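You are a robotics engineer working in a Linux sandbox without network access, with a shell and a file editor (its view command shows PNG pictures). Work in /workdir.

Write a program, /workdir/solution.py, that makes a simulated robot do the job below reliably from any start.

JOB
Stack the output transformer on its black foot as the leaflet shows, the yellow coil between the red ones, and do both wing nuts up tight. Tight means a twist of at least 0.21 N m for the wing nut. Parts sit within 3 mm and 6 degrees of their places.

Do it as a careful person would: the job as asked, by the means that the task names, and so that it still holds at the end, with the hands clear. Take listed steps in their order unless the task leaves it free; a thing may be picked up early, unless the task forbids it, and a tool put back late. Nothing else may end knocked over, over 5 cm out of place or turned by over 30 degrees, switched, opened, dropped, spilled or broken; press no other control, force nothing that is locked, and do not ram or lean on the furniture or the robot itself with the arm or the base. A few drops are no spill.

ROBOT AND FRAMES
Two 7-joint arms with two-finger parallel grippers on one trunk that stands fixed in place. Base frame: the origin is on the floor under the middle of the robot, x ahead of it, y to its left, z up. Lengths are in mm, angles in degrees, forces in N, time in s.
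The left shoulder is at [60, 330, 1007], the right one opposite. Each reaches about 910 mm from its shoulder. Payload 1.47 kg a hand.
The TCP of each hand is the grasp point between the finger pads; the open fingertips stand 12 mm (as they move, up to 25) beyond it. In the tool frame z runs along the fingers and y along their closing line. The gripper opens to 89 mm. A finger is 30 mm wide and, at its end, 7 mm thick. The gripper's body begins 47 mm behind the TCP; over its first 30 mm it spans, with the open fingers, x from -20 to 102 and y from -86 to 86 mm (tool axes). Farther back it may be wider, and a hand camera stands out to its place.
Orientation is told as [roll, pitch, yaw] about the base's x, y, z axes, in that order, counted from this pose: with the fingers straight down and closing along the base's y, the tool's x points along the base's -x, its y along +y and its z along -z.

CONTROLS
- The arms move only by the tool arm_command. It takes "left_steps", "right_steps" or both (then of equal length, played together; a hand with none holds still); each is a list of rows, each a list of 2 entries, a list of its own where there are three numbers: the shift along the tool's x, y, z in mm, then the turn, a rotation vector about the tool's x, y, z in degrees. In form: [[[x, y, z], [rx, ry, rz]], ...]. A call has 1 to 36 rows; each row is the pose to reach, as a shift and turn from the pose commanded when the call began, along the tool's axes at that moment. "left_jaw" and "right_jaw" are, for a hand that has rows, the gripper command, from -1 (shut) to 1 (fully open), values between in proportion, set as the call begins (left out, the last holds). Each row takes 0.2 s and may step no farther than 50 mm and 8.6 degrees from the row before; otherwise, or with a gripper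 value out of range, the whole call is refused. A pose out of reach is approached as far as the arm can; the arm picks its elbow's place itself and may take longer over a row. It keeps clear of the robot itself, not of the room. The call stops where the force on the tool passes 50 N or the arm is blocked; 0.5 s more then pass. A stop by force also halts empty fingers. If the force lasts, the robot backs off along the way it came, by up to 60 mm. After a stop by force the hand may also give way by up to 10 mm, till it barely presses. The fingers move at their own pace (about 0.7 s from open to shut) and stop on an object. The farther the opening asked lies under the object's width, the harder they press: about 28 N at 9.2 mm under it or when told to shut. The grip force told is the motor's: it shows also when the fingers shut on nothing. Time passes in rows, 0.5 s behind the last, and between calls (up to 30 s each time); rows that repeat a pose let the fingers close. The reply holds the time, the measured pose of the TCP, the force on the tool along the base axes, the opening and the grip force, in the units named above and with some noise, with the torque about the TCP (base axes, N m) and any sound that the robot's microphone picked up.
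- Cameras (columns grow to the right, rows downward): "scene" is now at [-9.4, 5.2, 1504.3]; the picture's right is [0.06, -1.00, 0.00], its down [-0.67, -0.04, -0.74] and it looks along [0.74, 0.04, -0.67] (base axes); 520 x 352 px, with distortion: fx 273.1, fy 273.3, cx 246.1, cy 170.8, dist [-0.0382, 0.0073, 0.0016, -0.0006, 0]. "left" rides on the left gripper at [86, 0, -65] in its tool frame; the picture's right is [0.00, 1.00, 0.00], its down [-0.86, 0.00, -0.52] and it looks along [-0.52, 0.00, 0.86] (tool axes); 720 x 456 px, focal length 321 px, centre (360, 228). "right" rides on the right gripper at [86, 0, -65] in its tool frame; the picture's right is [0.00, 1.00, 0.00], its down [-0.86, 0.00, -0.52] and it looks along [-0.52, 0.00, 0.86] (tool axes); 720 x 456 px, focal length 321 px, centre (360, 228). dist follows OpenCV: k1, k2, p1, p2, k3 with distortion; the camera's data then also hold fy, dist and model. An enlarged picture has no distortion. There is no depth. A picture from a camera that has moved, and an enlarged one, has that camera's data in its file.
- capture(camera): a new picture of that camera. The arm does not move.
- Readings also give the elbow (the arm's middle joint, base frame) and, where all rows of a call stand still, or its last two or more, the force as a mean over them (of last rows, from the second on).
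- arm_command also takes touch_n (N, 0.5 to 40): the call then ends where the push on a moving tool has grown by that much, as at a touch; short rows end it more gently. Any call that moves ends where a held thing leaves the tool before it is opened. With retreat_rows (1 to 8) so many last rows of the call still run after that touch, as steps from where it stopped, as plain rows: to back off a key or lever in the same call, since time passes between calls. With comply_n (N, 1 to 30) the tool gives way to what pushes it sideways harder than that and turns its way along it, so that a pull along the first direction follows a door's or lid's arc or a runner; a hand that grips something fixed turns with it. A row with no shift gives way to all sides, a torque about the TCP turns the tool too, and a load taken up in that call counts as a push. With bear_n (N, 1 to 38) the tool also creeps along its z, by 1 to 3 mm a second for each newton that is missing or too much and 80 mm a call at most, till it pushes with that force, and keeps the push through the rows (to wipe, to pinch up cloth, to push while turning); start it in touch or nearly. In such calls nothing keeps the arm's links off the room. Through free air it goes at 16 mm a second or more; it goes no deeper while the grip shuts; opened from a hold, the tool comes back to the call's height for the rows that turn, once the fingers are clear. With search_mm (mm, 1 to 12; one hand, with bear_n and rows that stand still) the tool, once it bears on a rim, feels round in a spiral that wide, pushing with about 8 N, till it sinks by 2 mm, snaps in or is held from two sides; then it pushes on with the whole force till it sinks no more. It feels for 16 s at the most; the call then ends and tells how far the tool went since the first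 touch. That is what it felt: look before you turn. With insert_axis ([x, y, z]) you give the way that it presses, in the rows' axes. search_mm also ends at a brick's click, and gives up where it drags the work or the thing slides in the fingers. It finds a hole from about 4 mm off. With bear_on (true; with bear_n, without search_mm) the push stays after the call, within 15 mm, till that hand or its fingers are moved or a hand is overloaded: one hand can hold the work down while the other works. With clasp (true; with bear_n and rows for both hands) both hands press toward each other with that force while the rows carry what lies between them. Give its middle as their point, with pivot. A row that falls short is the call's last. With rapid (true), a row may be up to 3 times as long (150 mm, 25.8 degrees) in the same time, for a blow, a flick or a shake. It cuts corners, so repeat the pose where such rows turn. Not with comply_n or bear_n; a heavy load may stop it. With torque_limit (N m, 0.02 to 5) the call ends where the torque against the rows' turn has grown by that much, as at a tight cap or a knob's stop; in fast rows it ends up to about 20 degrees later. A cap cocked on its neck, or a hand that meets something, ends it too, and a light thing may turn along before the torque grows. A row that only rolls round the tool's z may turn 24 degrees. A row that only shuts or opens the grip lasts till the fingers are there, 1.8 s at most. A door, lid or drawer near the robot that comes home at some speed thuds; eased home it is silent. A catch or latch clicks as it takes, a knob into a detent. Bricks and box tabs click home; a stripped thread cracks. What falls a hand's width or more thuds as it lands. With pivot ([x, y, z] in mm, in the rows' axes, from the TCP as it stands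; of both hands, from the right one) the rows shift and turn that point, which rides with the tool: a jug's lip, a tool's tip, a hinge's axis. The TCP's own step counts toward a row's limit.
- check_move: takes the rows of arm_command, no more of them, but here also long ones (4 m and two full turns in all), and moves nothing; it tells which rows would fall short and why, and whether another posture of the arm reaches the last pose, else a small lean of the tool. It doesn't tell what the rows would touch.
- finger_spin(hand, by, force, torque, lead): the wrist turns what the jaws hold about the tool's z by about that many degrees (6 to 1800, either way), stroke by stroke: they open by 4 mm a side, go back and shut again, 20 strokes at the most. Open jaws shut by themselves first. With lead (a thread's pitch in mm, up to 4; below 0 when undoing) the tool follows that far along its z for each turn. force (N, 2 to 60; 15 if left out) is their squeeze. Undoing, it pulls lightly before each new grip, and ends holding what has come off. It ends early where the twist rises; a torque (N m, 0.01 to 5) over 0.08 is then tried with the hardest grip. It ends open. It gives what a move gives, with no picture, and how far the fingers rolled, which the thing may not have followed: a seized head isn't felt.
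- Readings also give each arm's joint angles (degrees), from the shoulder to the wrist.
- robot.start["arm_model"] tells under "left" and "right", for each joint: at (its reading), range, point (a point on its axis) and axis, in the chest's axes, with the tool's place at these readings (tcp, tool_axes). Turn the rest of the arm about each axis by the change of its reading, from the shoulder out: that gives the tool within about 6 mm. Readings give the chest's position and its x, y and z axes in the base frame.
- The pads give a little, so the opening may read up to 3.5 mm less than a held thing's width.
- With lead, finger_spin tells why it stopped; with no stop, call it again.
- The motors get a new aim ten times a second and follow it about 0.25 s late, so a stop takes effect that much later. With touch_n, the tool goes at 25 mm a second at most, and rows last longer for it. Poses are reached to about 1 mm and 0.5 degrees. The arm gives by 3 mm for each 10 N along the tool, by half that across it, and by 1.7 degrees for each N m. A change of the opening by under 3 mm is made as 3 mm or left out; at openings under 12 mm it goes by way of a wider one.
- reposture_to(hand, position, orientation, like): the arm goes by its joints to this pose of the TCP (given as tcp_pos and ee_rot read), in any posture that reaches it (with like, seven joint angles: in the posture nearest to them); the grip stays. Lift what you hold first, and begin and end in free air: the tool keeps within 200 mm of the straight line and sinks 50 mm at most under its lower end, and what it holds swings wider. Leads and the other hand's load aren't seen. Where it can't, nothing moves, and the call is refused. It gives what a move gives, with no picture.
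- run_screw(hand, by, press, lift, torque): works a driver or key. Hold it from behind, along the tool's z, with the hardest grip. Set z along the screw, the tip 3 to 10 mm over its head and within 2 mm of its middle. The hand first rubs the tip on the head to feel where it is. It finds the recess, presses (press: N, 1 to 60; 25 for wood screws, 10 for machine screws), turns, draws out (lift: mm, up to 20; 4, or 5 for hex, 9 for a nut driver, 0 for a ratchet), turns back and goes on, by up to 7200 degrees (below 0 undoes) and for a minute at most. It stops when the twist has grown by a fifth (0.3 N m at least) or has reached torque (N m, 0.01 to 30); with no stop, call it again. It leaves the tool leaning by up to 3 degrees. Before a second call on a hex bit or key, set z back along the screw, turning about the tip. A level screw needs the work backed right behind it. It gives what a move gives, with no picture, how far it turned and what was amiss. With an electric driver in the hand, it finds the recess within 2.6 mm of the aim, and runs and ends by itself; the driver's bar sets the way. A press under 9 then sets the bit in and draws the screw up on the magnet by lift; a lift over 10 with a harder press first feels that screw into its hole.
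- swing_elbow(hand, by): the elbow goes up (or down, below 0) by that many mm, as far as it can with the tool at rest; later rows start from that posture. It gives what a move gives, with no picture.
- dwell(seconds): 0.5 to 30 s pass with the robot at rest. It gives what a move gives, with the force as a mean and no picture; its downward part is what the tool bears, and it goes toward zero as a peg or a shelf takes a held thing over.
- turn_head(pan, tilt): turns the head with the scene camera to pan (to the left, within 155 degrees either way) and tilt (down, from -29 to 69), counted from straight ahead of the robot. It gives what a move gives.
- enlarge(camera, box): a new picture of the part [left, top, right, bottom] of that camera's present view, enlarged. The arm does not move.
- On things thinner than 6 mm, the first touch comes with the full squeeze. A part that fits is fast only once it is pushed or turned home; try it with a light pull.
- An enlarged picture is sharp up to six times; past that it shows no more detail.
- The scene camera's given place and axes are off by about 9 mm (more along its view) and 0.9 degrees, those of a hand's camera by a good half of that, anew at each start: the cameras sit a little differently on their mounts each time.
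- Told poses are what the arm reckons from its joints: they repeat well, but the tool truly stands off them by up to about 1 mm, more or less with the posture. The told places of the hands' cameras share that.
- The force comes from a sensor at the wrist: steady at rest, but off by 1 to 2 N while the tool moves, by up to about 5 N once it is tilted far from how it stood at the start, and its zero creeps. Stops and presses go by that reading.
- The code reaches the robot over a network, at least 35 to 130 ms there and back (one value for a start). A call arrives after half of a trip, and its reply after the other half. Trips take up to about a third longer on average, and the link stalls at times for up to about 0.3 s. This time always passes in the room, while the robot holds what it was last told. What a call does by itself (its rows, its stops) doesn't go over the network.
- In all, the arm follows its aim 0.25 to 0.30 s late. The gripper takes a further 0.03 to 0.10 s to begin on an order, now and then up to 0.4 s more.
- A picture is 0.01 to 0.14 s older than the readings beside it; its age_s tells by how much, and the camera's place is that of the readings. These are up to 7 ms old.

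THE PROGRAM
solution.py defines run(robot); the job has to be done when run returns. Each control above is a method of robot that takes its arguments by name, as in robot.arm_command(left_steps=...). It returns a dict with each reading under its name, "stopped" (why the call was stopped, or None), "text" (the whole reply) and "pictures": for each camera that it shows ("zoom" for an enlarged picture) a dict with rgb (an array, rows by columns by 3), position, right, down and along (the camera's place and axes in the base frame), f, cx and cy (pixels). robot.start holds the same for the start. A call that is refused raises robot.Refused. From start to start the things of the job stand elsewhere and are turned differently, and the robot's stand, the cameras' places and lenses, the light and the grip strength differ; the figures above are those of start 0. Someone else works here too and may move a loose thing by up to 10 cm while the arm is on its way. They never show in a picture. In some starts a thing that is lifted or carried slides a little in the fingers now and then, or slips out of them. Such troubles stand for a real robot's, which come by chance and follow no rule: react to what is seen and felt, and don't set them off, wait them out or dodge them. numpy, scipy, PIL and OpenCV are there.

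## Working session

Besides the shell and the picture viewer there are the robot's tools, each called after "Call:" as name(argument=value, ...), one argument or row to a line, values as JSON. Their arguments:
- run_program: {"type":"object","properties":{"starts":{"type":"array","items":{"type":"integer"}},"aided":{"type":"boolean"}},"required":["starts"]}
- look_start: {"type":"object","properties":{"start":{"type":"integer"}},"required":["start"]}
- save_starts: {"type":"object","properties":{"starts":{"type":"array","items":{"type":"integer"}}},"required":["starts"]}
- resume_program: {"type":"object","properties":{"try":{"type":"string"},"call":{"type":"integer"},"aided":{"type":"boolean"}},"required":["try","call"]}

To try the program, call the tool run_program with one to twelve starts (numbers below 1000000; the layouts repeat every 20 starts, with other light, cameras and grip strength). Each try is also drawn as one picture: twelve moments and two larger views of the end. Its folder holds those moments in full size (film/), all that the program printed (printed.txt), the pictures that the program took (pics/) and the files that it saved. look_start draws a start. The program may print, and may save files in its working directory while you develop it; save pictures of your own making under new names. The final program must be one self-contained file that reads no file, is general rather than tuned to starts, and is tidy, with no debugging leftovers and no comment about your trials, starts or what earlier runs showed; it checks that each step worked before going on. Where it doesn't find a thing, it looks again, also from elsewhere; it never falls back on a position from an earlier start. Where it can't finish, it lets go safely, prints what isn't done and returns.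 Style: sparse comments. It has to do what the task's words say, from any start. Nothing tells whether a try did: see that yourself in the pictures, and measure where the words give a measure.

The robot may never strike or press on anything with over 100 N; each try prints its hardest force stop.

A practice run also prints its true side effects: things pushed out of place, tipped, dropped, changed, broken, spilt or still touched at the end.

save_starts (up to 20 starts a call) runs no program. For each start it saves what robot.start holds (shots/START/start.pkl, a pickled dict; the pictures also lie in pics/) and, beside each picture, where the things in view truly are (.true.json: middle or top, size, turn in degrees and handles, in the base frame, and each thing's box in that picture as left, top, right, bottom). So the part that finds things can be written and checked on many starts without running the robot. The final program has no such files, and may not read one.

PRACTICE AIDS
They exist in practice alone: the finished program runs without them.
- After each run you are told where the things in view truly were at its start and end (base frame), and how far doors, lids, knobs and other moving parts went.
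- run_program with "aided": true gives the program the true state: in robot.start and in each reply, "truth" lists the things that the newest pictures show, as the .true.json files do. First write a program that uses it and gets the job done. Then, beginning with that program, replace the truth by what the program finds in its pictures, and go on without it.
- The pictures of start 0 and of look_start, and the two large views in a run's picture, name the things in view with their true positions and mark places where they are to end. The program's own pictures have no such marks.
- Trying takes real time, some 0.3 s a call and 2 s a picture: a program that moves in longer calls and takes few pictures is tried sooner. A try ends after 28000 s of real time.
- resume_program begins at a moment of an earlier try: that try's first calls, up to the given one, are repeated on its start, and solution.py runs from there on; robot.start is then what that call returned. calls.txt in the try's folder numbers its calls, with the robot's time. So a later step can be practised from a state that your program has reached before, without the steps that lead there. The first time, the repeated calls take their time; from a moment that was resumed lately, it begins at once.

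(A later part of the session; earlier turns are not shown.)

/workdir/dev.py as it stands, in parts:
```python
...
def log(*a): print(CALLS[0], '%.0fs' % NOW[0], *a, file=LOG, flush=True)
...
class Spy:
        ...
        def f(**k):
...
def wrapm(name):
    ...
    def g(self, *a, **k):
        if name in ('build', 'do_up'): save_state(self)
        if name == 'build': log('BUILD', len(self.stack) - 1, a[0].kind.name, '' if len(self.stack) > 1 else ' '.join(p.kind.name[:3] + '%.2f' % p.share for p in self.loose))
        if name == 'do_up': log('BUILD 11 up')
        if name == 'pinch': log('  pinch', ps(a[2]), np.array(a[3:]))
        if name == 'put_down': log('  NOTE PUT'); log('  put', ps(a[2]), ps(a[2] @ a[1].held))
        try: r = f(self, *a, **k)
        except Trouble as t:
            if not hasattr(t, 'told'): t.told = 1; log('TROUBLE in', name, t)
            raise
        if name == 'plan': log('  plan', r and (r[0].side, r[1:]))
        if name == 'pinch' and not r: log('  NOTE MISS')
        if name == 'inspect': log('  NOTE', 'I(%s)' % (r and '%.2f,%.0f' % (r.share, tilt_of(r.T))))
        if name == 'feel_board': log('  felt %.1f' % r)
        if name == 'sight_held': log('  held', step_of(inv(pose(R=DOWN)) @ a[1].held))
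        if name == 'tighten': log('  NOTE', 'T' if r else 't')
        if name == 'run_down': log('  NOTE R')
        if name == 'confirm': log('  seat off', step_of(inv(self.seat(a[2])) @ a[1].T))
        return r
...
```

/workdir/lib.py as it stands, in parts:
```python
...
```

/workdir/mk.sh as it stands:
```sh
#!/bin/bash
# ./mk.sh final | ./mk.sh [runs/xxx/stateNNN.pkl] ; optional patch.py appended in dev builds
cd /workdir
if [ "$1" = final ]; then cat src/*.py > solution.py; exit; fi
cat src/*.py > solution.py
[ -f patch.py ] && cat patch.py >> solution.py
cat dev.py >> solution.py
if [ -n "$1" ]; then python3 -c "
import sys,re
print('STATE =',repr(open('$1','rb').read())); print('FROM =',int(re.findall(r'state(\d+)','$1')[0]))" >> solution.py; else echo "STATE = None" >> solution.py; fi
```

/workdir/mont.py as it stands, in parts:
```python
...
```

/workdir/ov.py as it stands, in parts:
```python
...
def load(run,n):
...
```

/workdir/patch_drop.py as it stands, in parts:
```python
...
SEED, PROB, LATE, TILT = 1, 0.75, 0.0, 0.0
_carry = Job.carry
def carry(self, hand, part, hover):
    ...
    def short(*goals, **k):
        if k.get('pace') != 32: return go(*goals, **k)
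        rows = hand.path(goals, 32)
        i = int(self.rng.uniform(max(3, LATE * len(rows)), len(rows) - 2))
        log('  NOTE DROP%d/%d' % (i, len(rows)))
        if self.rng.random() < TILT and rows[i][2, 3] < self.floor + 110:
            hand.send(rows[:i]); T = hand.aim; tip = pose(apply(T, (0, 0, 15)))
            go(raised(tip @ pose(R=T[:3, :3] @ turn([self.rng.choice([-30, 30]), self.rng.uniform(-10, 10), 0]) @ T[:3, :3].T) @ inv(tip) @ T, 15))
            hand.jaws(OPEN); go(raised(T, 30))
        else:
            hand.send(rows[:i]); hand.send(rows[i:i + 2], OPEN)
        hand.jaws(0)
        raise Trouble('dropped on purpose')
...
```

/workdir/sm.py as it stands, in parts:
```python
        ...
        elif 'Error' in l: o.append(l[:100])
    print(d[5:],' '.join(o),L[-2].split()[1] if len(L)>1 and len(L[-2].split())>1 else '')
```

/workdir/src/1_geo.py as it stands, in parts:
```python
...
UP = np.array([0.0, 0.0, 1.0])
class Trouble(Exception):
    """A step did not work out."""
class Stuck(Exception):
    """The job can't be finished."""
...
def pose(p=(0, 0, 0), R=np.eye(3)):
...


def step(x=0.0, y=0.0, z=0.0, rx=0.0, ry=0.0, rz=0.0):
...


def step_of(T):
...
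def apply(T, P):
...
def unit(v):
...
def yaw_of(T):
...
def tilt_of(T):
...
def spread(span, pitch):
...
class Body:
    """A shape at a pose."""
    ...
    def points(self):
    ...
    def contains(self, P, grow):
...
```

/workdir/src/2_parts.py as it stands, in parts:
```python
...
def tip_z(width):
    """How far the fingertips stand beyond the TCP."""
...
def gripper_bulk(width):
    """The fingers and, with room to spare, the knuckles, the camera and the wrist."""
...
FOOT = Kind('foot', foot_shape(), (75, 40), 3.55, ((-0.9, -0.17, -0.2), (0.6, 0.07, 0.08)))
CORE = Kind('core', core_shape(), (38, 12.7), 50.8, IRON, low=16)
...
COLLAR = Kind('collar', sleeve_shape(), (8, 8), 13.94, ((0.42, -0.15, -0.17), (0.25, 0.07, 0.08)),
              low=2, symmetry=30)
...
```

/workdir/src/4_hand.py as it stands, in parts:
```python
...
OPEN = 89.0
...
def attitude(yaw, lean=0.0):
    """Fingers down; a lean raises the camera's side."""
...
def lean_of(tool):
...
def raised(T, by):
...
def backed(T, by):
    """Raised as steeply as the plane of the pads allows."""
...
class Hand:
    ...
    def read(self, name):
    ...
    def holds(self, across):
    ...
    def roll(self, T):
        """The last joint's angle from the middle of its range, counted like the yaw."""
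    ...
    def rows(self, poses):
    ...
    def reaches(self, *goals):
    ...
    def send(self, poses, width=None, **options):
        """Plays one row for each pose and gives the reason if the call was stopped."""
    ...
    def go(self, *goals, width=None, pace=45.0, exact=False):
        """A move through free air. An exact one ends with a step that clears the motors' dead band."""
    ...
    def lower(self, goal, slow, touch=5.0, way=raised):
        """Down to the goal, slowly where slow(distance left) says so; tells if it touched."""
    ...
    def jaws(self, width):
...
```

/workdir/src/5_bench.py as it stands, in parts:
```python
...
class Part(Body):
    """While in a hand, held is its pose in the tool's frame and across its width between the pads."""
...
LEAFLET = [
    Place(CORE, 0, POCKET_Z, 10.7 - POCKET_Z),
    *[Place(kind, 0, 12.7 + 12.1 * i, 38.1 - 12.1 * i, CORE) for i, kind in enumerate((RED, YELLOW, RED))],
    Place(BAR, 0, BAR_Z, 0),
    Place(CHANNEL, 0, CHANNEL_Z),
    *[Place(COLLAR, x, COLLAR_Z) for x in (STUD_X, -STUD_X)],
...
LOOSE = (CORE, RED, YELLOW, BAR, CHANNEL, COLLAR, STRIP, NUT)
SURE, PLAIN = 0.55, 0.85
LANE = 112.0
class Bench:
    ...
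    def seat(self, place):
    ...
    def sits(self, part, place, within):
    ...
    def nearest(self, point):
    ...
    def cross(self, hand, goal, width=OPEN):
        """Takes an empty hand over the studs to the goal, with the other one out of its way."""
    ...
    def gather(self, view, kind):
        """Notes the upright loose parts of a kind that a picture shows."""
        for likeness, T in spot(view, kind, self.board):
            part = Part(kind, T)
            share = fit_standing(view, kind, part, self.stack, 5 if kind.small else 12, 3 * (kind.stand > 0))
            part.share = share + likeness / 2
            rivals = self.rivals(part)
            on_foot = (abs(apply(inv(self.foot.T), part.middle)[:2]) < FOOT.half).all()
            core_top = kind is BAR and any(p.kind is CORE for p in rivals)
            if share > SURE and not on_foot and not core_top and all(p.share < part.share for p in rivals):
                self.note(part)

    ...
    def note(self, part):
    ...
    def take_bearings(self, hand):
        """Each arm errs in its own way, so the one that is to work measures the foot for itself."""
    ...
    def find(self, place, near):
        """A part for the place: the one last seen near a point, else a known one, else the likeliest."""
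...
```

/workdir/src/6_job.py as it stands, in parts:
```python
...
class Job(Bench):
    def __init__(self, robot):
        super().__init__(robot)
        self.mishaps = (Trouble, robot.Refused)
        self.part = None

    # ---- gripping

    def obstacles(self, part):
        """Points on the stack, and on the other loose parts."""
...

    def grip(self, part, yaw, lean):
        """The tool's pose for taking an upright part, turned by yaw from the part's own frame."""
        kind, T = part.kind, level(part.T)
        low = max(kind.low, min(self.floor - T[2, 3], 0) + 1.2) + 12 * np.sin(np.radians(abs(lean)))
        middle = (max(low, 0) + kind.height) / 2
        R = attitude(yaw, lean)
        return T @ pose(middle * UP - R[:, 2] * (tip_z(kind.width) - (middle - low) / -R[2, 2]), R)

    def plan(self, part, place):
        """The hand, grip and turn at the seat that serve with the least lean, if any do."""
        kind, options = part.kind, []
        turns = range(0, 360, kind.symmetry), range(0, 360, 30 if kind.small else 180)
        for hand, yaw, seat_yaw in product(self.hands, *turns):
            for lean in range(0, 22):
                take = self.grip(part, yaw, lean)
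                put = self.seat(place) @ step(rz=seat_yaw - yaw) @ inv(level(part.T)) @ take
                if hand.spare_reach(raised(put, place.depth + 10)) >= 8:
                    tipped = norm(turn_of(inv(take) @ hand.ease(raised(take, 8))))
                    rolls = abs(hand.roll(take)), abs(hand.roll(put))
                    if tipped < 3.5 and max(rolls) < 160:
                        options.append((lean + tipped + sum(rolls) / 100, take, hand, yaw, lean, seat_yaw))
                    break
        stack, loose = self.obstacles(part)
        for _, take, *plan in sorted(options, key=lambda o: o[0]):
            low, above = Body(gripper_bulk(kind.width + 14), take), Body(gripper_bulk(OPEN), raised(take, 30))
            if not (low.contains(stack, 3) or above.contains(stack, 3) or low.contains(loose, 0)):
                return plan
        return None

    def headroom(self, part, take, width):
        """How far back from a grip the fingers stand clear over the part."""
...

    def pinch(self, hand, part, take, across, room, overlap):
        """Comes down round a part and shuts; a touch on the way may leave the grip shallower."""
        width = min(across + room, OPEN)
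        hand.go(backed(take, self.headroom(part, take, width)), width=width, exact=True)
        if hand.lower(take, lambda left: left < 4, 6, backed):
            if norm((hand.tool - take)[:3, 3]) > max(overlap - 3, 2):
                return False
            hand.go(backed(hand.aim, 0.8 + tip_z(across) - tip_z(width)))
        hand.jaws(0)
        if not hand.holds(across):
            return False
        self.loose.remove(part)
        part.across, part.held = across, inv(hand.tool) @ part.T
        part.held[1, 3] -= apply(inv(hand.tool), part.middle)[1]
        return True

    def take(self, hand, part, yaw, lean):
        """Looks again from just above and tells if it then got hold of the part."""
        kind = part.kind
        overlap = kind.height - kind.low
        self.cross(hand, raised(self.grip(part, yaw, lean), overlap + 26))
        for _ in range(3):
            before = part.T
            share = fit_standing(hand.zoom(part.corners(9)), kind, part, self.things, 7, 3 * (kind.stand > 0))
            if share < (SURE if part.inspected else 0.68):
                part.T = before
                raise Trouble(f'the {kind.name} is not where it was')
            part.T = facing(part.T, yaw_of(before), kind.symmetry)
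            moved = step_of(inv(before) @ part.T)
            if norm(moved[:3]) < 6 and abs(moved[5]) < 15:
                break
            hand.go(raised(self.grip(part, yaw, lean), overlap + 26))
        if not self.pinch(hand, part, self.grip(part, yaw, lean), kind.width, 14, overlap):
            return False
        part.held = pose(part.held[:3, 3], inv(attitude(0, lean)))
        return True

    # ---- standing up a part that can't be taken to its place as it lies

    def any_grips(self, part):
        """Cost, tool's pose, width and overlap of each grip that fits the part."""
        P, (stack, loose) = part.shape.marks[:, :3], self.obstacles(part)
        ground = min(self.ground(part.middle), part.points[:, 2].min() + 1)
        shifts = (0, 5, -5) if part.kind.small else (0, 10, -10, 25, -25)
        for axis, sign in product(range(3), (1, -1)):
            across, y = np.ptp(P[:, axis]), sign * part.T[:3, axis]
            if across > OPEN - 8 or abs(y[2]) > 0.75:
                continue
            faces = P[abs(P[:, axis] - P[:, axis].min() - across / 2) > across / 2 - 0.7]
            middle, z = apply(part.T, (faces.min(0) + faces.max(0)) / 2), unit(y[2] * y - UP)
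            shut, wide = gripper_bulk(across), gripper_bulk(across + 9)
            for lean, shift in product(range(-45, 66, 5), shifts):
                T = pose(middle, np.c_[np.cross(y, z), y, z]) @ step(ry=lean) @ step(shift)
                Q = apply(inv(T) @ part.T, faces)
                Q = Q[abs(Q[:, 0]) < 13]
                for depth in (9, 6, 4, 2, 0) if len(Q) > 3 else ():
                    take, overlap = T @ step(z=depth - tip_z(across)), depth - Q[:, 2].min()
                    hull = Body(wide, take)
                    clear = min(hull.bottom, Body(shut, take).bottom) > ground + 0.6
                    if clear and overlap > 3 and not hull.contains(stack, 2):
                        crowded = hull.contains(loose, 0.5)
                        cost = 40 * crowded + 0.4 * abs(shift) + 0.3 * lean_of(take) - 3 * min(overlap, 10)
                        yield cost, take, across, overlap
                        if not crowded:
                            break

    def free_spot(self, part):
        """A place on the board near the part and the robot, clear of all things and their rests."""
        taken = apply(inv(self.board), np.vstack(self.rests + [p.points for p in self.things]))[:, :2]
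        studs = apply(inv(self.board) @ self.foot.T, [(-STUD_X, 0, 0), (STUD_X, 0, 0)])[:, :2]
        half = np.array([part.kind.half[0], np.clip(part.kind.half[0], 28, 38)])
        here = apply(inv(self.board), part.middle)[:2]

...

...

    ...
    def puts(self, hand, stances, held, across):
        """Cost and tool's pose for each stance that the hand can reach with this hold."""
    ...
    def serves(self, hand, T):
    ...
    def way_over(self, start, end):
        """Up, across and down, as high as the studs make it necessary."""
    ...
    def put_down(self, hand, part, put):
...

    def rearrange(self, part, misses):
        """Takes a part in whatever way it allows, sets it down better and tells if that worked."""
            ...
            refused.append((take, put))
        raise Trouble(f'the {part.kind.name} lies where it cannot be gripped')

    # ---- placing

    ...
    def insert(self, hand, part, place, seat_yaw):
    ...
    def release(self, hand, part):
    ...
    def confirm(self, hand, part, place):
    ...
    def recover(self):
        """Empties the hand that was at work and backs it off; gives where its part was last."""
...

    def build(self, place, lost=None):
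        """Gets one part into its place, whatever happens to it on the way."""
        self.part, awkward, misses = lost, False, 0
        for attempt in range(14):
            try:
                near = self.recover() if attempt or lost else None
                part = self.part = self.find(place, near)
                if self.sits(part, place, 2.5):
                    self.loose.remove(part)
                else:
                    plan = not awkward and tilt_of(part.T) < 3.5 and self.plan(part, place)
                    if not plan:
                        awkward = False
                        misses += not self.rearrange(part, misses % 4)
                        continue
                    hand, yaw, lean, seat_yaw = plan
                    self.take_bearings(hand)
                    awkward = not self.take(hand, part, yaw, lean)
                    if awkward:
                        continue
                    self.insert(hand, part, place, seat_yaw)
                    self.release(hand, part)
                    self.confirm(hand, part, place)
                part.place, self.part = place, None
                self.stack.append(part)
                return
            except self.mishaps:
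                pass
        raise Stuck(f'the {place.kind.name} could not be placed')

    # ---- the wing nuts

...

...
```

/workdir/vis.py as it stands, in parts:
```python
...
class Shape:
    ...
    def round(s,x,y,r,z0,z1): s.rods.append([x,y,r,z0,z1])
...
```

```bash
cd /workdir; python3 sm.py 024 | sed 's/T@[0-9]*:dropped on purpose//g; s/lies where it cannot be gripped/NOGRIP/g'
```

```text
024_start21 |0cor@13 cor1.21 red1.41 red1.39 yel1.20 bar1.29 cha1.42 col1.12 col1.07 str1.20 win1.14 win0.98 v DROP9/19  PUT I(0.98,0) v v |1red@69 v DROP4/20  I(1.37,0) v |2yel@112 DROP5/26  I(1.19,15) PUT T@139:stopped in row 11 (left hand): the held thing left the tool; I(1.32,0) v |3red@164 v |4bar@178 DROP6/17 T@185:REFUSED arm_command row 1 steps farther than a row can; noth I(1.25,1) v |5cha@210 v DROP16/19  I(None) I(None) I(None) I(1.34,8) T@256:the channel NOGRIP I(1.19,8) T@265:the channel NOGRIP I(1.14,8) T@274:the channel NOGRIP I(1.38,8) T@283:the channel NOGRIP I(1.36,7) T@292:the channel NOGRIP I(1.10,8) T@301:the channel NOGRIP I(1.25,8) T@310:the channel NOGRIP I(1.23,8) T@319:the channel NOGRIP I(1.12,8) T@328:the channel NOGRIP I(1.30,8) T@337:the channel NOGRIP I(1.30,8) T@346:the channel NOGRIP I(1.14,8) T@355:the channel NOGRIP I(1.30,8) T@364:the channel NOGRIP 765s
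024_start24 |0cor@13 cor1.06 red1.41 red1.37 red0.69 yel1.30 bar1.49 cha1.39 col1.16 col1.23 str1.06 win1.16 win0.99 v DROP10/19  I(1.03,0) v v |1red@65 v PUT I(1.21,0) DROP8/16  I(1.21,0) v v |2yel@139 v DROP8/26  I(0.98,0) v |3red@182 DROP15/23  v I(1.07,0) v |4bar@225 v DROP5/17  I(1.38,1) v v |5cha@277 DROP3/19  I(1.23,0) v SEARCH@308 |6col@312 v |7col@326 DROP7/16  I(1.34,0) v SEARCH@357 |8str@361 DROP11/22  I(1.21,0) v |9win@395 v |10win@409 DROP5/22  I(1.12,1) v |11up@443 R R t t t t t t T T T 1147s
024_start25 |0cor@13 cor1.11 red1.39 red1.39 yel1.17 bar1.42 cha1.24 col1.00 col0.97 str1.17 win1.11 win0.95 v DROP4/19  I(0.79,90) I(None) I(None) I(None) I(None) I(None) I(None) v I(None) I(None) v I(None) I(None) I(None) v I(None) I(None) I(None) v I(None) I(None) I(None) I(None) v I(None) v I(None) I(None) v I(None) I(None) I(None) v I(None) v I(None) I(None) I(None) v PUT I(1.06,0) v v |1red@363 v DROP17/21  v I(1.27,0) v |2yel@415 v DROP10/26  I(1.10,0) v |3red@458 DROP12/23  I(1.08,0) v v v SEARCH@503 |4bar@507 v DROP3/17  I(1.13,2) v v |5cha@559 DROP6/19  I(1.19,0) v |6col@593 DROP6/20  I(1.28,1) v |7col@627 DROP9/14  I(1.36,0) v SEARCH@657 |8str@661 DROP16/22  I(1.10,2) T@682:the strip is not where it was v I(1.01,1) T@700:the strip NOGRIP I(0.78,1) v I(None) v I(1.02,1) T@741:the strip NOGRIP I(0.83,1) v I(None) v I(1.07,1) T@782:the strip NOGRIP I(0.82,1) v I(None) v I(1.13,1) T@823:the strip NOGRIP I(0.88,1) T@832:the strip NOGRIP I(0.85,1) T@841:the strip NOGRIP I(0.97,1) T@850:the strip NOGRIP I(0.74,0) v I(None) v I(1.07,1) T@891:the strip NOGRIP I(0.92,1) T@900:the strip NOGRIP I(0.84,1) v I(None) v I(0.99,1) T@941:the strip NOGRIP I(0.76,1) v I(None) v I(0.97,1) T@982:the strip NOGRIP I(0.82,1) v I(None) v I(1.00,1) T@1023:the strip NOGRIP 2054s
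```

```bash
cd /workdir && grep -E "^18[3-6] " runs/024_start21/log.txt | cut -c1-220; grep -E "lying|fit strip|plan|pinch" runs/024_start25/log.txt | awk '$1<45 || ($1>300 && $1<365) || ($1>660 && $1<745)' | cut -c1-170; python3 ov.py 024_start25 675 677 679 682 695 699
```

```text
183 346s    > l 1 {'left_jaw': -1.0} [656.9, 174.3, 793.9] [0.1, 12.9, 90.1] F [-0.2, 0.1, 0.1] Tz 0.01 w 25.2 
184 347s    > l 4  [656.4, 174.6, 799.1] [0.1, 12.9, 90.1] F [0.0, 0.3, -2.2] Tz 0.0 w 25.2 
184 347s   NOTE DROP6/17
185 349s    > l 6  [584.9, 156.2, 816.8] [0.0, 13.1, 89.8] F [-0.1, 0.5, -0.2] Tz 0.0 w 0.0 stopped in row 5 (left hand): the held thing left the tool; the commanded pose is now the measured one
185 349s TROUBLE in call REFUSED arm_command row 1 steps farther than a row can; nothing moved
186 350s    > l 1 {'left_jaw': -0.82} [584.9, 156.2, 816.7] [0.0, 13.1, 89.9] F [-0.1, 0.4, -0.4] Tz 0.0 w 8.0 
13 27s   plan ('left', [0, 14, 0])
24 52s   pinch [757.5 171.0 800.1 y89.8 t14.0] [25.4 14.  34.8]
42 81s      lying core [638. 194. 775.] 0.57[636.5 168.8 768.0 y-144.5 t89.9] 0.49[585.2 169.5 769.1 y-96.0 t88.2] [38, 40, 42]
303 629s      lying core [711. -18. 775.] 0.33[699.0 -25.5 767.0 y178.3 t86.8] 0.32[686.8 -52.8 729.2 y90.0 t18.3] [299, 301, 303]
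311 647s      lying core [669. -32. 775.] 0.29[708.9 -13.6 755.8 y-87.6 t71.7] 0.27[658.1 -43.6 764.2 y81.8 t73.6] [307, 309, 311]
322 672s   pinch [598.4 169.3 779.2 y179.3 t50.0] [75.9   9.   25.89]
340 703s      lying core [598.  78. 775.] 0.72[596.7 79.8 757.0 y89.6 t0.2] 0.33[582.4 79.1 759.8 y89.5 t15.5] [336, 338, 340]
340 703s   plan ('right', [180, 0, 180])
351 729s   pinch [596.6 80.0 797.1 y-90.2 t0.0] [25.4 14.  34.8]
363 750s   plan ('left', [0, 14, 180])
661 1260s   plan ('right', [180, 0, 180])
663 1263s      fit strip [781.6 -260.4 764.6 y89.9 t0.0] 0.85 z663
663 1263s   pinch [781.6 -260.4 784.0 y-90.1 t0.0] [34.  14.   8.6]
680 1290s      lying strip [587. -48. 763.] 0.69[583.5 -49.5 757.8 y-89.0 t1.5] 0.43[592.8 -40.9 747.7 y-61.5 t71.5] [676, 678, 680]
680 1290s   plan ('right', [0, 0, 180])
682 1304s      fit strip [589.0 -51.0 757.0 y-96.5 t0.0] 0.07 z682
700 1332s      lying strip [625.   2. 763.] 0.69[624.1 2.1 758.0 y-88.6 t0.9] 0.28[657.8 -11.2 774.7 y-54.8 t62.3] [696, 698, 700]
700 1332s   plan None
709 1355s      lying strip [629.   0. 763.] 0.58[624.2 2.3 758.4 y91.4 t1.1] 0.27[650.4 -20.6 745.2 y-103.4 t78.9] [705, 707, 709]
724 1387s      lying strip [633. -70. 763.] 0.37[649.5 -50.6 745.7 y-87.4 t74.1] 0.33[649.4 -55.1 746.1 y-66.6 t74.6] [720, 722, 724]
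741 1420s      lying strip [625.   6. 763.] 0.62[624.4 2.2 758.5 y91.4 t1.1] 0.40[600.0 2.2 754.0 y-107.2 t67.9] [737, 739, 741]
741 1420s   plan NoneTraceback (most recent call last):
  File "/workdir/ov.py", line 15, in <module>
    v,fits=load(run,int(n)); im=(255*(v.rgb/255.)**.7).astype('u1'); last={p.kind.name:(p,q,o) for p,q,o in fits}
    ^^^^^^
TypeError: cannot unpack non-iterable NoneType object
```

```bash
cd /workdir && python3 - <<'E'
p='src/6_job.py'; s=open(p).read()
i=s.index("    def any_grips"); j=s.index("    def free_spot")
s=s[:i]+'''    def any_grips(self, part):
        """Cost, tool's pose, width and overlap of each grip that fits the part."""
        P, (stack, loose) = part.shape.marks[:, :3], self.obstacles(part)
        ground = min(self.ground(part.middle), part.points[:, 2].min() + 1) + 0.8
        for axis, sign in product(range(3), (1, -1)):
            across, y = np.ptp(P[:, axis]), sign * part.T[:3, axis]
            if across > OPEN - 8 or abs(y[2]) > 0.75:
                continue
            faces = P[abs(P[:, axis] - P[:, axis].min() - across / 2) > across / 2 - 0.7]
            middle, z = apply(part.T, (faces.min(0) + faces.max(0)) / 2), unit(y[2] * y - UP)
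            T, faces = pose(middle, np.c_[np.cross(y, z), y, z]), apply(part.T, faces)
            shut, wide = gripper_bulk(across), gripper_bulk(across + 9)
            span = np.ptp(faces @ T[:3, 0]) / 2
            for lean, shift in product(range(-45, 66, 5), spread(span, max(span / 4, 4))):
                deepest = T @ step(shift, ry=lean) @ step(z=9 - tip_z(across))
                lack = max(ground - min(Body(hull, deepest).bottom for hull in (shut, wide)), 0)
                for back in lack / max(-deepest[2, 2], 0.1) + np.array([0, 3, 6]):
                    take = deepest @ step(z=-back)
                    Q = apply(inv(take), faces)
                    overlap = tip_z(across) - Q[abs(Q[:, 0]) < 12, 2].min(initial=99)
                    if overlap < 2.2:
                        break
                    if not Body(wide, take).contains(stack, 2):
                        crowded = Body(wide, take).contains(loose, 0.5)
                        tried = sum(abs(step_of(inv(take) @ S)).max() < 20 for S in self.failed_grips)
                        cost = 40 * crowded + 50 * tried + 0.4 * abs(shift) + 0.3 * lean_of(take)
                        yield cost - 3 * min(overlap, 10), take, across, overlap
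                        if not crowded:
                            break

'''+s[j:]
s=s.replace("        self.part = None\n\n    # ---- gripping","        self.part, self.failed_grips = None, []\n\n    # ---- gripping")
i=s.index("    def rearrange"); j=s.index("    # ---- placing")
s=s[:i]+'''    def moves(self, hand, part):
        """The grips and the poses to let go in that would leave a part better off, the best first."""
        stances, options = list(self.stances(part)), []
        for cost, take, across, overlap in self.any_grips(part):
            if self.serves(hand, take):
                options += [(cost + more + abs(hand.roll(take)) / 30, take, put, across, overlap)
                            for more, put in self.puts(hand, stances, inv(take) @ part.T, across)]
        others = np.vstack(self.obstacles(part))
        for _, take, put, across, overlap in sorted(options, key=lambda o: o[0]):
            if not Body(gripper_bulk(across + 7), put).contains(others, 4):
                yield take, put, across, overlap

    def rearrange(self, part):
        """Takes a part in whatever way it allows and sets it down better."""
        hand, refused = self.nearest(part.middle), []
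        self.take_bearings(hand)
        if part.kind is COLLAR:
            part.T = part.T @ step(rz=np.degrees(np.arctan2(part.T[2, 1], part.T[2, 0])))
        for take, put, across, overlap in self.moves(hand, part):
            turns = np.array([take, put])[:, :3, :3]
            if any(abs(turns - other).max() < 0.2 for other in refused):
                continue
            above = backed(take, self.headroom(part, take, across + 9) + 20)
            if hand.reaches(above, take, *self.way_over(take, put)):
                self.cross(hand, above, min(across + 9, OPEN))
                self.pinch(hand, part, take, across, 9, overlap)
                return self.put_down(hand, part, put @ inv(take) @ hand.tool)
            refused.append(turns)
        raise Trouble(f'the {part.kind.name} lies where it cannot be gripped')

'''+s[j:]
i=s.index("    def pinch"); j=s.index("    def take(")
s=s[:i]+'''    def pinch(self, hand, part, take, across, room, overlap):
        """Comes down round a part and shuts; a touch on the way may leave the grip shallower."""
        width = min(across + room, OPEN)
        hand.go(backed(take, self.headroom(part, take, width)), width=width, exact=True)
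        touched = hand.lower(take, lambda left: left < 4, 6, backed)
        blocked = touched and norm((hand.tool - take)[:3, 3]) > max(overlap - 3, 2)
        if touched and not blocked:
            hand.go(backed(hand.aim, 0.8 + tip_z(across) - tip_z(width)))
        if not blocked:
            hand.jaws(0)
        if blocked or not hand.holds(across):
            self.failed_grips += [take, take @ step(rz=180)]
            raise Trouble(f'the {part.kind.name} was not gripped')
        self.loose.remove(part)
        part.across, part.held = across, inv(hand.tool) @ part.T
        part.held[1, 3] -= apply(inv(hand.tool), part.middle)[1]

'''+s[j:]
s=s.replace('''        if not self.pinch(hand, part, self.grip(part, yaw, lean), kind.width, 14, overlap):
            return False
        part.held = pose(part.held[:3, 3], inv(attitude(0, lean)))
        return True
''','''        self.pinch(hand, part, self.grip(part, yaw, lean), kind.width, 14, overlap)
        part.held = pose(part.held[:3, 3], inv(attitude(0, lean)))
''')
s=s.replace('"""Looks again from just above and tells if it then got hold of the part."""','"""Looks again from just above, and grips."""')
s=s.replace('''            if not (low.contains(stack, 3) or above.contains(stack, 3) or low.contains(loose, 0)):
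                return plan
''','''            if not (low.contains(stack, 3) or above.contains(stack, 3) or low.contains(loose, 0) or self.tried(take)):
                return plan
''')
s=s.replace("                        tried = sum(abs(step_of(inv(take) @ S)).max() < 20 for S in self.failed_grips)\n","")
s=s.replace("50 * tried +","50 * self.tried(take) +")
s=s.replace('''    def grip(self, part, yaw, lean):''','''    def tried(self, take):
        return sum(abs(step_of(inv(take) @ T)).max() < 20 for T in self.failed_grips)

    def grip(self, part, yaw, lean):''')
i=s.index("    def build"); j=s.index("    # ---- the wing nuts")
s=s[:i]+'''    def build(self, place, lost=None):
        """Gets one part into its place, whatever happens to it on the way."""
        self.part, self.failed_grips = lost, []
        for attempt in range(14):
            try:
                near = self.recover() if attempt or lost else None
                part = self.part = self.find(place, near)
                if self.sits(part, place, 2.5):
                    self.loose.remove(part)
                else:
                    plan = tilt_of(part.T) < 3.5 and self.plan(part, place)
                    if not plan:
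                        self.rearrange(part)
                        continue
                    hand, yaw, lean, seat_yaw = plan
                    self.take_bearings(hand)
                    self.take(hand, part, yaw, lean)
                    self.insert(hand, part, place, seat_yaw)
                    self.release(hand, part)
                    self.confirm(hand, part, place)
                part.place, self.part = place, None
                self.stack.append(part)
                return
            except self.mishaps:
                pass
        raise Stuck(f'the {place.kind.name} could not be placed')

'''+s[j:]
open(p,'w').write(s)
p='src/5_bench.py'; s=open(p).read()
s=s.replace("SURE, PLAIN = 0.55, 0.85","SURE, PLAIN = 0.55, 0.72")
s=s.replace("if share > SURE and not on_foot and not core_top and all(p.share < part.share for p in rivals):","if share > SURE and not (on_foot or core_top) and part.share > max([p.share for p in rivals] + [0.8]):")
open(p,'w').write(s)
p='dev.py'; s=open(p).read()
s=s.replace("        if name == 'pinch' and not r: log('  NOTE MISS')\n","")
open(p,'w').write(s)
E
cat > t6.py <<'E'
from lib import *
import sys,time
from multiprocessing import Pool
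st=pickle.load(open('shots/0/start.pkl','rb'))
class R: start=st; Refused=Exception
def scene(n):
    j=Job(R); j.board=step(686,-50,757,rz=90); j.stack=[Part(FOOT,step(696,-50,757,rz=90))]
    for pl in LEAFLET[:n]: p=Part(pl.kind,j.seat(pl)); p.place=pl; j.stack.append(p)
    return j
def one(a):
    n,seed=a; rng=np.random.default_rng(seed*20+n); j=scene(n); pl=LEAFLET[n]; k=pl.kind
    for _ in range(1000):
        side=k in(CORE,COLLAR) and rng.random()<.6
        T=step(rz=90+(rng.uniform(0,360) if k.small else rng.normal(0,12)))@step(rx=rng.choice([-90,90]) if side else rng.choice([0,rng.normal(0,10)]))
        p=Part(k,T); T=step(rng.uniform(600,700)-p.middle[0],rng.uniform(-170,70)-p.middle[1],757-p.points[:,2].min())@T; p=Part(k,T)
        q=p.points
        if ((abs(q[:,0]-696)<40)&(abs(q[:,1]+50)<75)).mean()>.3: p.T=raised(p.T,3.6)
        if not any(o.contains(p.points,0 if o.kind is FOOT else .5) or p.contains(o.points[o.points[:,2]>762],.5) for o in j.stack) and min(norm(q[:,:2]-(696,y),axis=1).min() for y in(4,-104))>6: break
    j.note(p); t=time.time()
    if tilt_of(p.T)<3.5 and j.plan(p,pl): return n,'plan',p,0
    if k is COLLAR: p.T=p.T@step(rz=np.degrees(np.arctan2(p.T[2,1],p.T[2,0])))
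    m=next(j.moves(j.nearest(p.middle),p),None)
    return n,('NONE' if m is None else 'ok' if tilt_of(m[1]@inv(m[0])@p.T)<45 else 'aslay'),p,time.time()-t
if __name__=='__main__':
    Rs=Pool(2).map(one,[(n,s) for n in (0,1,3,4,5,6,8,9,10) for s in range(int(sys.argv[1]))],1)
    for n in sorted({r[0] for r in Rs}):
        x=[r for r in Rs if r[0]==n]; print(n,x[0][2].kind.name,{w:sum(r[1]==w for r in x) for w in('plan','ok','aslay','NONE')},'%.0fs'%max(r[3] for r in x),[(r[2].middle.round().tolist(),round(tilt_of(r[2].T)),round(yaw_of(r[2].T))) for r in x if r[1]=='NONE'])
E
time OMP_NUM_THREADS=1 python3 t6.py 16
```

```text
0 core {'plan': 7, 'ok': 9, 'aslay': 0, 'NONE': 0} 1s []
1 red coil {'plan': 1, 'ok': 15, 'aslay': 0, 'NONE': 0} 1s []
3 red coil {'plan': 2, 'ok': 14, 'aslay': 0, 'NONE': 0} 1s []
4 bar {'plan': 4, 'ok': 12, 'aslay': 0, 'NONE': 0} 1s []
5 channel {'plan': 4, 'ok': 12, 'aslay': 0, 'NONE': 0} 1s []
6 collar {'plan': 0, 'ok': 12, 'aslay': 4, 'NONE': 0} 1s []
8 strip {'plan': 1, 'ok': 6, 'aslay': 0, 'NONE': 9} 0s [([653.0, 15.0, 761.0], 9, 78), ([610.0, -75.0, 760.0], 6, 96), ([631.0, -121.0, 762.0], 10, 101), ([640.0, -151.0, 763.0], 16, 94), ([622.0, -23.0, 764.0], 18, 75), ([649.0, -145.0, 761.0], 6, 95), ([629.0, -14.0, 760.0], 3, 93), ([655.0, 52.0, 763.0], 15, 87), ([617.0, -114.0, 762.0], 10, 98)]
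9 wing nut {'plan': 1, 'ok': 15, 'aslay': 0, 'NONE': 0} 1s []
10 wing nut {'plan': 2, 'ok': 13, 'aslay': 0, 'NONE': 1} 1s [([656.0, -44.0, 765.0], 0, -129)]
real	0m35.783s
user	1m9.279s
sys	0m0.133s
```

```bash
cd /workdir && python3 - <<'E'
p='src/6_job.py'; s=open(p).read()
i=s.index("    def any_grips"); j=s.index("    def free_spot")
s=s[:i]+'''    def jaw_lines(self, part):
        """For each pair of opposite faces: their points, and a tool's pose with the pads along them."""
        P = part.shape.marks[:, :3]
        for axis, sign in product(range(3), (1, -1)):
            along, normal = P[:, axis], sign * part.T[:3, axis]
            ends = P[along < along.min() + 0.7], P[along > along.max() - 0.7]
            middle = np.mean([f(end, 0) for end in ends for f in (np.min, np.max)], 0)
            slope = abs(normal[2])
            for y in [normal] * int(slope < 0.75) + [unit(normal * (1, 1, 0) + 1e-9)] * int(0.03 < slope < 0.3):
                z = unit(y[2] * y - UP)
                yield [apply(part.T, end) for end in ends], pose(apply(part.T, middle), np.c_[np.cross(y, z), y, z])

    def any_grips(self, part):
        """Cost, tool's pose, width and overlap of each grip that fits the part."""
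        stack, loose = self.obstacles(part)
        ground = min(self.ground(part.middle), part.points[:, 2].min() + 1) + 0.8
        for faces, T in self.jaw_lines(part):
            length, across, _ = np.ptp(apply(inv(T), np.vstack(faces)), axis=0)
            if across > OPEN - 8:
                continue
            shut, wide = gripper_bulk(across), gripper_bulk(across + 9)
            for lean, shift in product(range(-45, 66, 5), spread(length / 2, max(length / 8, 4))):
                deepest = T @ step(shift, ry=lean) @ step(z=9 - tip_z(across))
                lack = max(ground - min(Body(hull, deepest).bottom for hull in (shut, wide)), 0)
                for back in lack / max(-deepest[2, 2], 0.1) + np.array([0, 3, 6]):
                    take = deepest @ step(z=-back)
                    sides = [apply(inv(take), face) for face in faces]
                    overlap = tip_z(across) - max(Q[abs(Q[:, 0]) < 12, 2].min(initial=99) for Q in sides)
                    if overlap < 2:
                        break
                    if not Body(wide, take).contains(stack, 2):
                        crowded = Body(wide, take).contains(loose, 0.5)
                        cost = 40 * crowded + 50 * self.tried(take) + 0.4 * abs(shift) + 0.3 * lean_of(take)
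                        yield cost - 3 * min(overlap, 10), take, across, overlap
                        if not crowded:
                            break

'''+s[j:]
open(p,'w').write(s)
E
time OMP_NUM_THREADS=1 python3 t6.py 40
```

```text
0 core {'plan': 7, 'ok': 27, 'aslay': 6, 'NONE': 0} 1s []
1 red coil {'plan': 8, 'ok': 32, 'aslay': 0, 'NONE': 0} 1s []
3 red coil {'plan': 9, 'ok': 31, 'aslay': 0, 'NONE': 0} 1s []
4 bar {'plan': 9, 'ok': 31, 'aslay': 0, 'NONE': 0} 1s []
5 channel {'plan': 6, 'ok': 34, 'aslay': 0, 'NONE': 0} 1s []
6 collar {'plan': 1, 'ok': 27, 'aslay': 11, 'NONE': 1} 1s [([673.0, -6.0, 769.0], 90, 23)]
8 strip {'plan': 5, 'ok': 31, 'aslay': 0, 'NONE': 4} 1s [([622.0, -23.0, 764.0], 18, 75), ([602.0, -58.0, 766.0], 25, 83), ([609.0, 69.0, 766.0], 26, 79), ([620.0, -3.0, 764.0], 19, 99)]
9 wing nut {'plan': 5, 'ok': 35, 'aslay': 0, 'NONE': 0} 1s []
10 wing nut {'plan': 4, 'ok': 35, 'aslay': 0, 'NONE': 1} 1s [([656.0, -44.0, 765.0], 0, -129)]
real	1m41.145s
user	3m19.349s
sys	0m0.130s
```

```bash
cd /workdir && python3 - <<'E'
p='src/6_job.py'; s=open(p).read()
i=s.index("    def jaw_lines"); j=s.index("    def any_grips")
s=s[:i]+'''    def jaw_lines(self, part):
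        """For each pair of opposite faces: their points, and a tool's pose with the pads on them."""
        P = part.shape.marks[:, :3]
        for axis, sign in product(range(3), (1, -1)):
            along, normal = P[:, axis], sign * part.T[:3, axis]
            if abs(normal[2]) > 0.75:
                continue
            ends = P[along < along.min() + 0.7], P[along > along.max() - 0.7]
            middle = apply(part.T, np.mean([f(end, 0) for end in ends for f in (np.min, np.max)], 0))
            flat = unit(normal * (1, 1, 0))
            thin = abs(normal[2]) > 0.03 and np.ptp(part.points @ flat) < np.ptp(along) + 3
            for y in (normal, flat) if thin else (normal,):
                z = unit(y[2] * y - UP)
                yield [apply(part.T, end) for end in ends], pose(middle, np.c_[np.cross(y, z), y, z])

'''+s[j:]
open(p,'w').write(s)
E
time OMP_NUM_THREADS=1 python3 t6.py 40; sed -i 's/^SEED, PROB, LATE, TILT = .*/SEED, PROB, LATE, TILT = 2, 0.6, 0.72, 0.0/' patch_drop.py; python3 - <<'E'
p='/workdir/patch_drop.py'; s=open(p).read()
s=s.replace("hand.send(rows[:i]); hand.send(rows[i:i + 2], OPEN)","hand.send(rows[:i]) or hand.send(rows[i:i + 2], OPEN)")
s+='''
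if SKIP_UP: Job.do_up = lambda self: None
'''
s=s.replace("_carry = Job.carry","SKIP_UP = True\n_carry = Job.carry")
open(p,'w').write(s)
E
cp patch_drop.py patch.py; ./mk.sh
```

```text
0 core {'plan': 7, 'ok': 27, 'aslay': 6, 'NONE': 0} 1s []
1 red coil {'plan': 8, 'ok': 32, 'aslay': 0, 'NONE': 0} 1s []
3 red coil {'plan': 9, 'ok': 31, 'aslay': 0, 'NONE': 0} 1s []
4 bar {'plan': 9, 'ok': 31, 'aslay': 0, 'NONE': 0} 1s []
5 channel {'plan': 6, 'ok': 34, 'aslay': 0, 'NONE': 0} 1s []
6 collar {'plan': 1, 'ok': 27, 'aslay': 11, 'NONE': 1} 1s [([673.0, -6.0, 769.0], 90, 23)]
8 strip {'plan': 5, 'ok': 34, 'aslay': 0, 'NONE': 1} 1s [([622.0, -23.0, 764.0], 18, 75)]
9 wing nut {'plan': 5, 'ok': 35, 'aslay': 0, 'NONE': 0} 1s []
10 wing nut {'plan': 4, 'ok': 35, 'aslay': 0, 'NONE': 1} 1s [([656.0, -44.0, 765.0], 0, -129)]
real	1m39.246s
user	3m16.177s
sys	0m0.179s
```

Call:
run_program(
  starts=[26,27,28],
)

```text
start 26: the program ran to its end; ended at 909 s after 538 calls; force stops 0; side effects: none; picture: runs/025_start26/film.png
truly, at the start (base frame, mm): three-legged iron core middle [756.0, 170.0, 782.0], turned -90.0 degrees; red coil middle [706.0, 305.0, 763.0], turned -90.0 degrees; yellow coil middle [788.0, 305.0, 763.0], turned -90.0 degrees; red coil middle [624.0, 305.0, 763.0], turned -90.0 degrees; iron bar middle [656.0, 170.0, 771.0], turned -90.0 degrees; steel clamp channel middle [711.0, -260.0, 768.0], turned -90.0 degrees; terminal strip middle [781.0, -260.0, 770.0], turned -90.0 degrees; white collar middle [641.0, -230.0, 764.0], turned -90.0 degrees; white collar middle [641.0, -290.0, 764.0], turned -90.0 degrees; wing nut middle [691.0, -410.0, 766.0], turned -20.0 degrees; wing nut middle [771.0, -410.0, 766.0], turned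 10.0 degrees
truly, at the end (base frame, mm): three-legged iron core middle [696.0, -50.0, 786.0], turned -90.0 degrees; red coil middle [695.0, -51.0, 804.0], turned -89.0 degrees; yellow coil middle [696.0, -51.0, 792.0], turned -89.0 degrees; red coil middle [696.0, -50.0, 780.0], turned -90.0 degrees; iron bar middle [696.0, -50.0, 818.0], turned -90.0 degrees; steel clamp channel middle [696.0, -50.0, 821.0], turned -90.0 degrees; terminal strip middle [781.0, -260.0, 770.0], turned -90.0 degrees; white collar middle [616.0, 3.0, 764.0], turned -60.0 degrees; white collar middle [641.0, -290.0, 764.0], turned -90.0 degrees; teal t-shirt middle [684.0, 491.0, 789.0], its own corners (two of the hem, then the upper outer ends) [[692.0, 398.0, 748.0], [665.0, 502.0, 747.0], [813.0, 411.0, 757.0], [624.0, 422.0, 746.0]], the middle of its top edge [716.0, 602.0, 750.0], 12% lying open; folded teal t-shirt middle [707.0, -633.0, 774.0], turned -89.0 degrees; folded teal t-shirt middle [713.0, -628.0, 754.0], turned -91.0 degrees; transformer foot middle [696.0, -50.0, 808.0], turned -90.0 degrees; transformer board middle [686.0, -50.0, 758.0], turned -90.0 degrees
Stopped: the collar could not be placed. Not done: collar, collar, strip, wing nut, wing nut, tightening the wing nuts

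start 27: the program ran to its end; ended at 1077 s after 593 calls; force stops 0; side effects: none; picture: runs/025_start27/film.png
truly, at the start (base frame, mm): three-legged iron core middle [756.0, 170.0, 782.0], turned -90.0 degrees; red coil middle [706.0, 305.0, 763.0], turned -90.0 degrees; yellow coil middle [788.0, 305.0, 763.0], turned -90.0 degrees; red coil middle [624.0, 305.0, 763.0], turned -90.0 degrees; iron bar middle [656.0, 170.0, 771.0], turned -90.0 degrees; steel clamp channel middle [711.0, -260.0, 768.0], turned -90.0 degrees; terminal strip middle [781.0, -260.0, 770.0], turned -90.0 degrees; white collar middle [641.0, -230.0, 764.0], turned -90.0 degrees; white collar middle [641.0, -290.0, 764.0], turned -90.0 degrees; wing nut middle [771.0, -410.0, 766.0], turned 10.0 degrees; teal t-shirt middle [684.0, 491.0, 789.0], its own corners (two of the hem, then the upper outer ends) [[692.0, 398.0, 748.0], [665.0, 502.0, 747.0], [813.0, 411.0, 757.0], [624.0, 422.0, 746.0]], the middle of its top edge [716.0, 602.0, 750.0], 12% lying open; folded teal t-shirt middle [707.0, -633.0, 774.0], turned -89.0 degrees; folded teal t-shirt middle [713.0, -628.0, 754.0], turned -91.0 degrees
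truly, at the end (base frame, mm): three-legged iron core middle [695.0, -50.0, 786.0], turned -90.0 degrees; red coil middle [696.0, -50.0, 780.0], turned -90.0 degrees; red coil middle [695.0, -49.0, 804.0], turned -90.0 degrees; steel clamp channel middle [695.0, -51.0, 821.0], turned -90.0 degrees; terminal strip middle [696.0, -50.0, 847.0], turned -90.0 degrees; white collar middle [695.0, -105.0, 834.0], turned -60.0 degrees; wing nut middle [695.0, -104.0, 860.0], turned 30.0 degrees; wing nut middle [696.0, 4.0, 860.0], turned 150.0 degrees; teal t-shirt middle [684.0, 491.0, 789.0], its own corners (two of the hem, then the upper outer ends) [[692.0, 398.0, 748.0], [665.0, 502.0, 747.0], [813.0, 411.0, 757.0], [624.0, 422.0, 746.0]], the middle of its top edge [716.0, 602.0, 750.0], 12% lying open; folded teal t-shirt middle [707.0, -633.0, 774.0], turned -89.0 degrees; folded teal t-shirt middle [713.0, -628.0, 754.0], turned -91.0 degrees; transformer foot middle [695.0, -50.0, 808.0], turned -90.0 degrees; transformer board middle [686.0, -50.0, 758.0], turned -90.0 degrees

start 28: the program ran to its end; ended at 1114 s after 671 calls; force stops 0; side effects: ot collar1 on the floor; picture: runs/025_start28/film.png
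truly, at the start (base frame, mm): three-legged iron core middle [756.0, 170.0, 782.0], turned -90.0 degrees; red coil middle [706.0, 305.0, 763.0], turned -90.0 degrees; yellow coil middle [788.0, 305.0, 763.0], turned -90.0 degrees; red coil middle [624.0, 305.0, 763.0], turned -90.0 degrees; iron bar middle [656.0, 170.0, 771.0], turned -90.0 degrees; steel clamp channel middle [711.0, -260.0, 768.0], turned -90.0 degrees; terminal strip middle [781.0, -260.0, 770.0], turned -90.0 degrees; white collar middle [641.0, -230.0, 764.0], turned -90.0 degrees; white collar middle [641.0, -290.0, 764.0], turned -90.0 degrees; wing nut middle [691.0, -410.0, 766.0], turned -20.0 degrees; transformer foot middle [696.0, -50.0, 808.0], turned -90.0 degrees; transformer board middle [686.0, -50.0, 758.0], turned -90.0 degrees
truly, at the end (base frame, mm): three-legged iron core middle [696.0, -50.0, 786.0], turned 90.0 degrees; red coil middle [696.0, -51.0, 780.0], turned -90.0 degrees; yellow coil middle [696.0, -50.0, 792.0], turned -90.0 degrees; red coil middle [696.0, -50.0, 804.0], turned -90.0 degrees; steel clamp channel middle [696.0, -50.0, 821.0], turned -90.0 degrees; terminal strip middle [781.0, -260.0, 770.0], turned -90.0 degrees; white collar middle [696.0, 4.0, 834.0], turned -45.0 degrees; transformer foot middle [696.0, -50.0, 808.0], turned -90.0 degrees; transformer board middle [686.0, -50.0, 758.0], turned -90.0 degrees; teal t-shirt middle [684.0, 491.0, 789.0], its own corners (two of the hem, then the upper outer ends) [[692.0, 398.0, 748.0], [665.0, 502.0, 747.0], [813.0, 411.0, 757.0], [624.0, 422.0, 746.0]], the middle of its top edge [716.0, 602.0, 750.0], 12% lying open
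Stopped: the collar could not be placed. Not done: collar, strip, wing nut, wing nut, tightening the wing nuts
```

```bash
cd /workdir; sed -i "s/print(d\[5:\],' '.join(o),/print(d[5:],re.sub(r'T@\\\\d+:dropped on purpose ','',' '.join(o)).replace('lies where it cannot be gripped','NOGRIP').replace('I(None)','I-').replace(' v',''),/" sm.py; python3 sm.py 025
```

```text
025_start26 |0cor@13 cor1.18 red1.35 red1.35 yel1.25 bar1.16 col1.19 cha1.10 col0.97 str1.23 win1.08 win0.96 |1red@36 DROP17/21 I(1.18,1) T@84:the red coil does not sit in its place I(0.84,1) |2yel@114 |3red@128 |4bar@142 DROP13/17 I(1.20,2) |5cha@185 |6col@199 DROP15/18 I(0.84,76) T@236:the collar NOGRIP I(0.82,103) T@261:the collar NOGRIP I(0.82,77) T@286:the collar NOGRIP I(0.88,99) T@311:the collar NOGRIP I(0.90,76) T@336:the collar NOGRIP I(0.89,100) T@361:the collar NOGRIP I(0.91,99) T@386:the collar NOGRIP I(0.87,77) T@411:the collar NOGRIP I(0.86,73) T@436:the collar NOGRIP I(0.85,77) T@461:the collar NOGRIP I(0.85,77) T@486:the collar NOGRIP I(0.88,76) T@511:the collar NOGRIP I(0.86,76) T@536:the collar NOGRIP 909s
025_start27 |0cor@13 cor1.15 red1.36 red1.41 yel1.26 bar1.40 cha1.35 col1.09 col1.06 str1.22 win1.17 win0.94 |1red@38 DROP18/23 I(1.07,0) |2yel@81 DROP22/26 I(1.10,0) |3red@133 T@144:the red coil is not where it was I(1.08,0) DROP14/17 I- I- I- I(1.08,0) PUT I(1.24,1) |4bar@255 |5cha@278 SEARCH@298 |6col@302 DROP15/18 I(0.72,98) T@337:the collar NOGRIP I(0.75,98) T@362:the collar NOGRIP I- I- I(0.70,108) I(1.25,0) PUT I(1.28,0) |7col@441 SEARCH@452 |8str@456 |9win@472 DROP22/27 I(1.15,0) |10win@514 DROP18/22 I(1.18,0) T@558:stopped in row 12 (left hand): the held thing left the tool; I(1.20,1) |11up@592 1077s
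025_start28 |0cor@13 cor1.17 red1.32 red1.42 yel1.30 bar1.31 col1.17 cha1.21 col0.98 str1.12 win0.96 win0.96 DROP15/19 I(1.01,90) PUT I(1.10,91) PUT I(1.02,0) |1red@115 |2yel@129 DROP21/26 I(1.11,1) |3red@172 DROP15/21 I(1.12,1) |4bar@224 |5cha@247 DROP15/19 I(1.31,0) |6col@289 DROP14/18 I(1.15,0) |7col@331 DROP14/17 I(0.90,85) T@357:the collar NOGRIP I(0.80,86) T@364:the collar NOGRIP I(0.69,78) I(0.70,70) I(0.75,108) T@383:the collar NOGRIP I(0.62,103) I(0.60,92) I- I- I- I(0.74,86) T@463:the right arm fell short I(0.78,87) T@479:the collar was not gripped I(0.69,64) I(0.76,65) T@501:the collar was not gripped I(0.67,94) I(0.75,66) T@549:the right arm fell short I(0.70,66) I(0.51,84) T@584:the foot is not where it was T@601:the foot is not where it was T@618:the foot is not where it was T@635:the foot is not where it was T@652:the foot is not where it was T@669:the foot is not where it was 1114s
```

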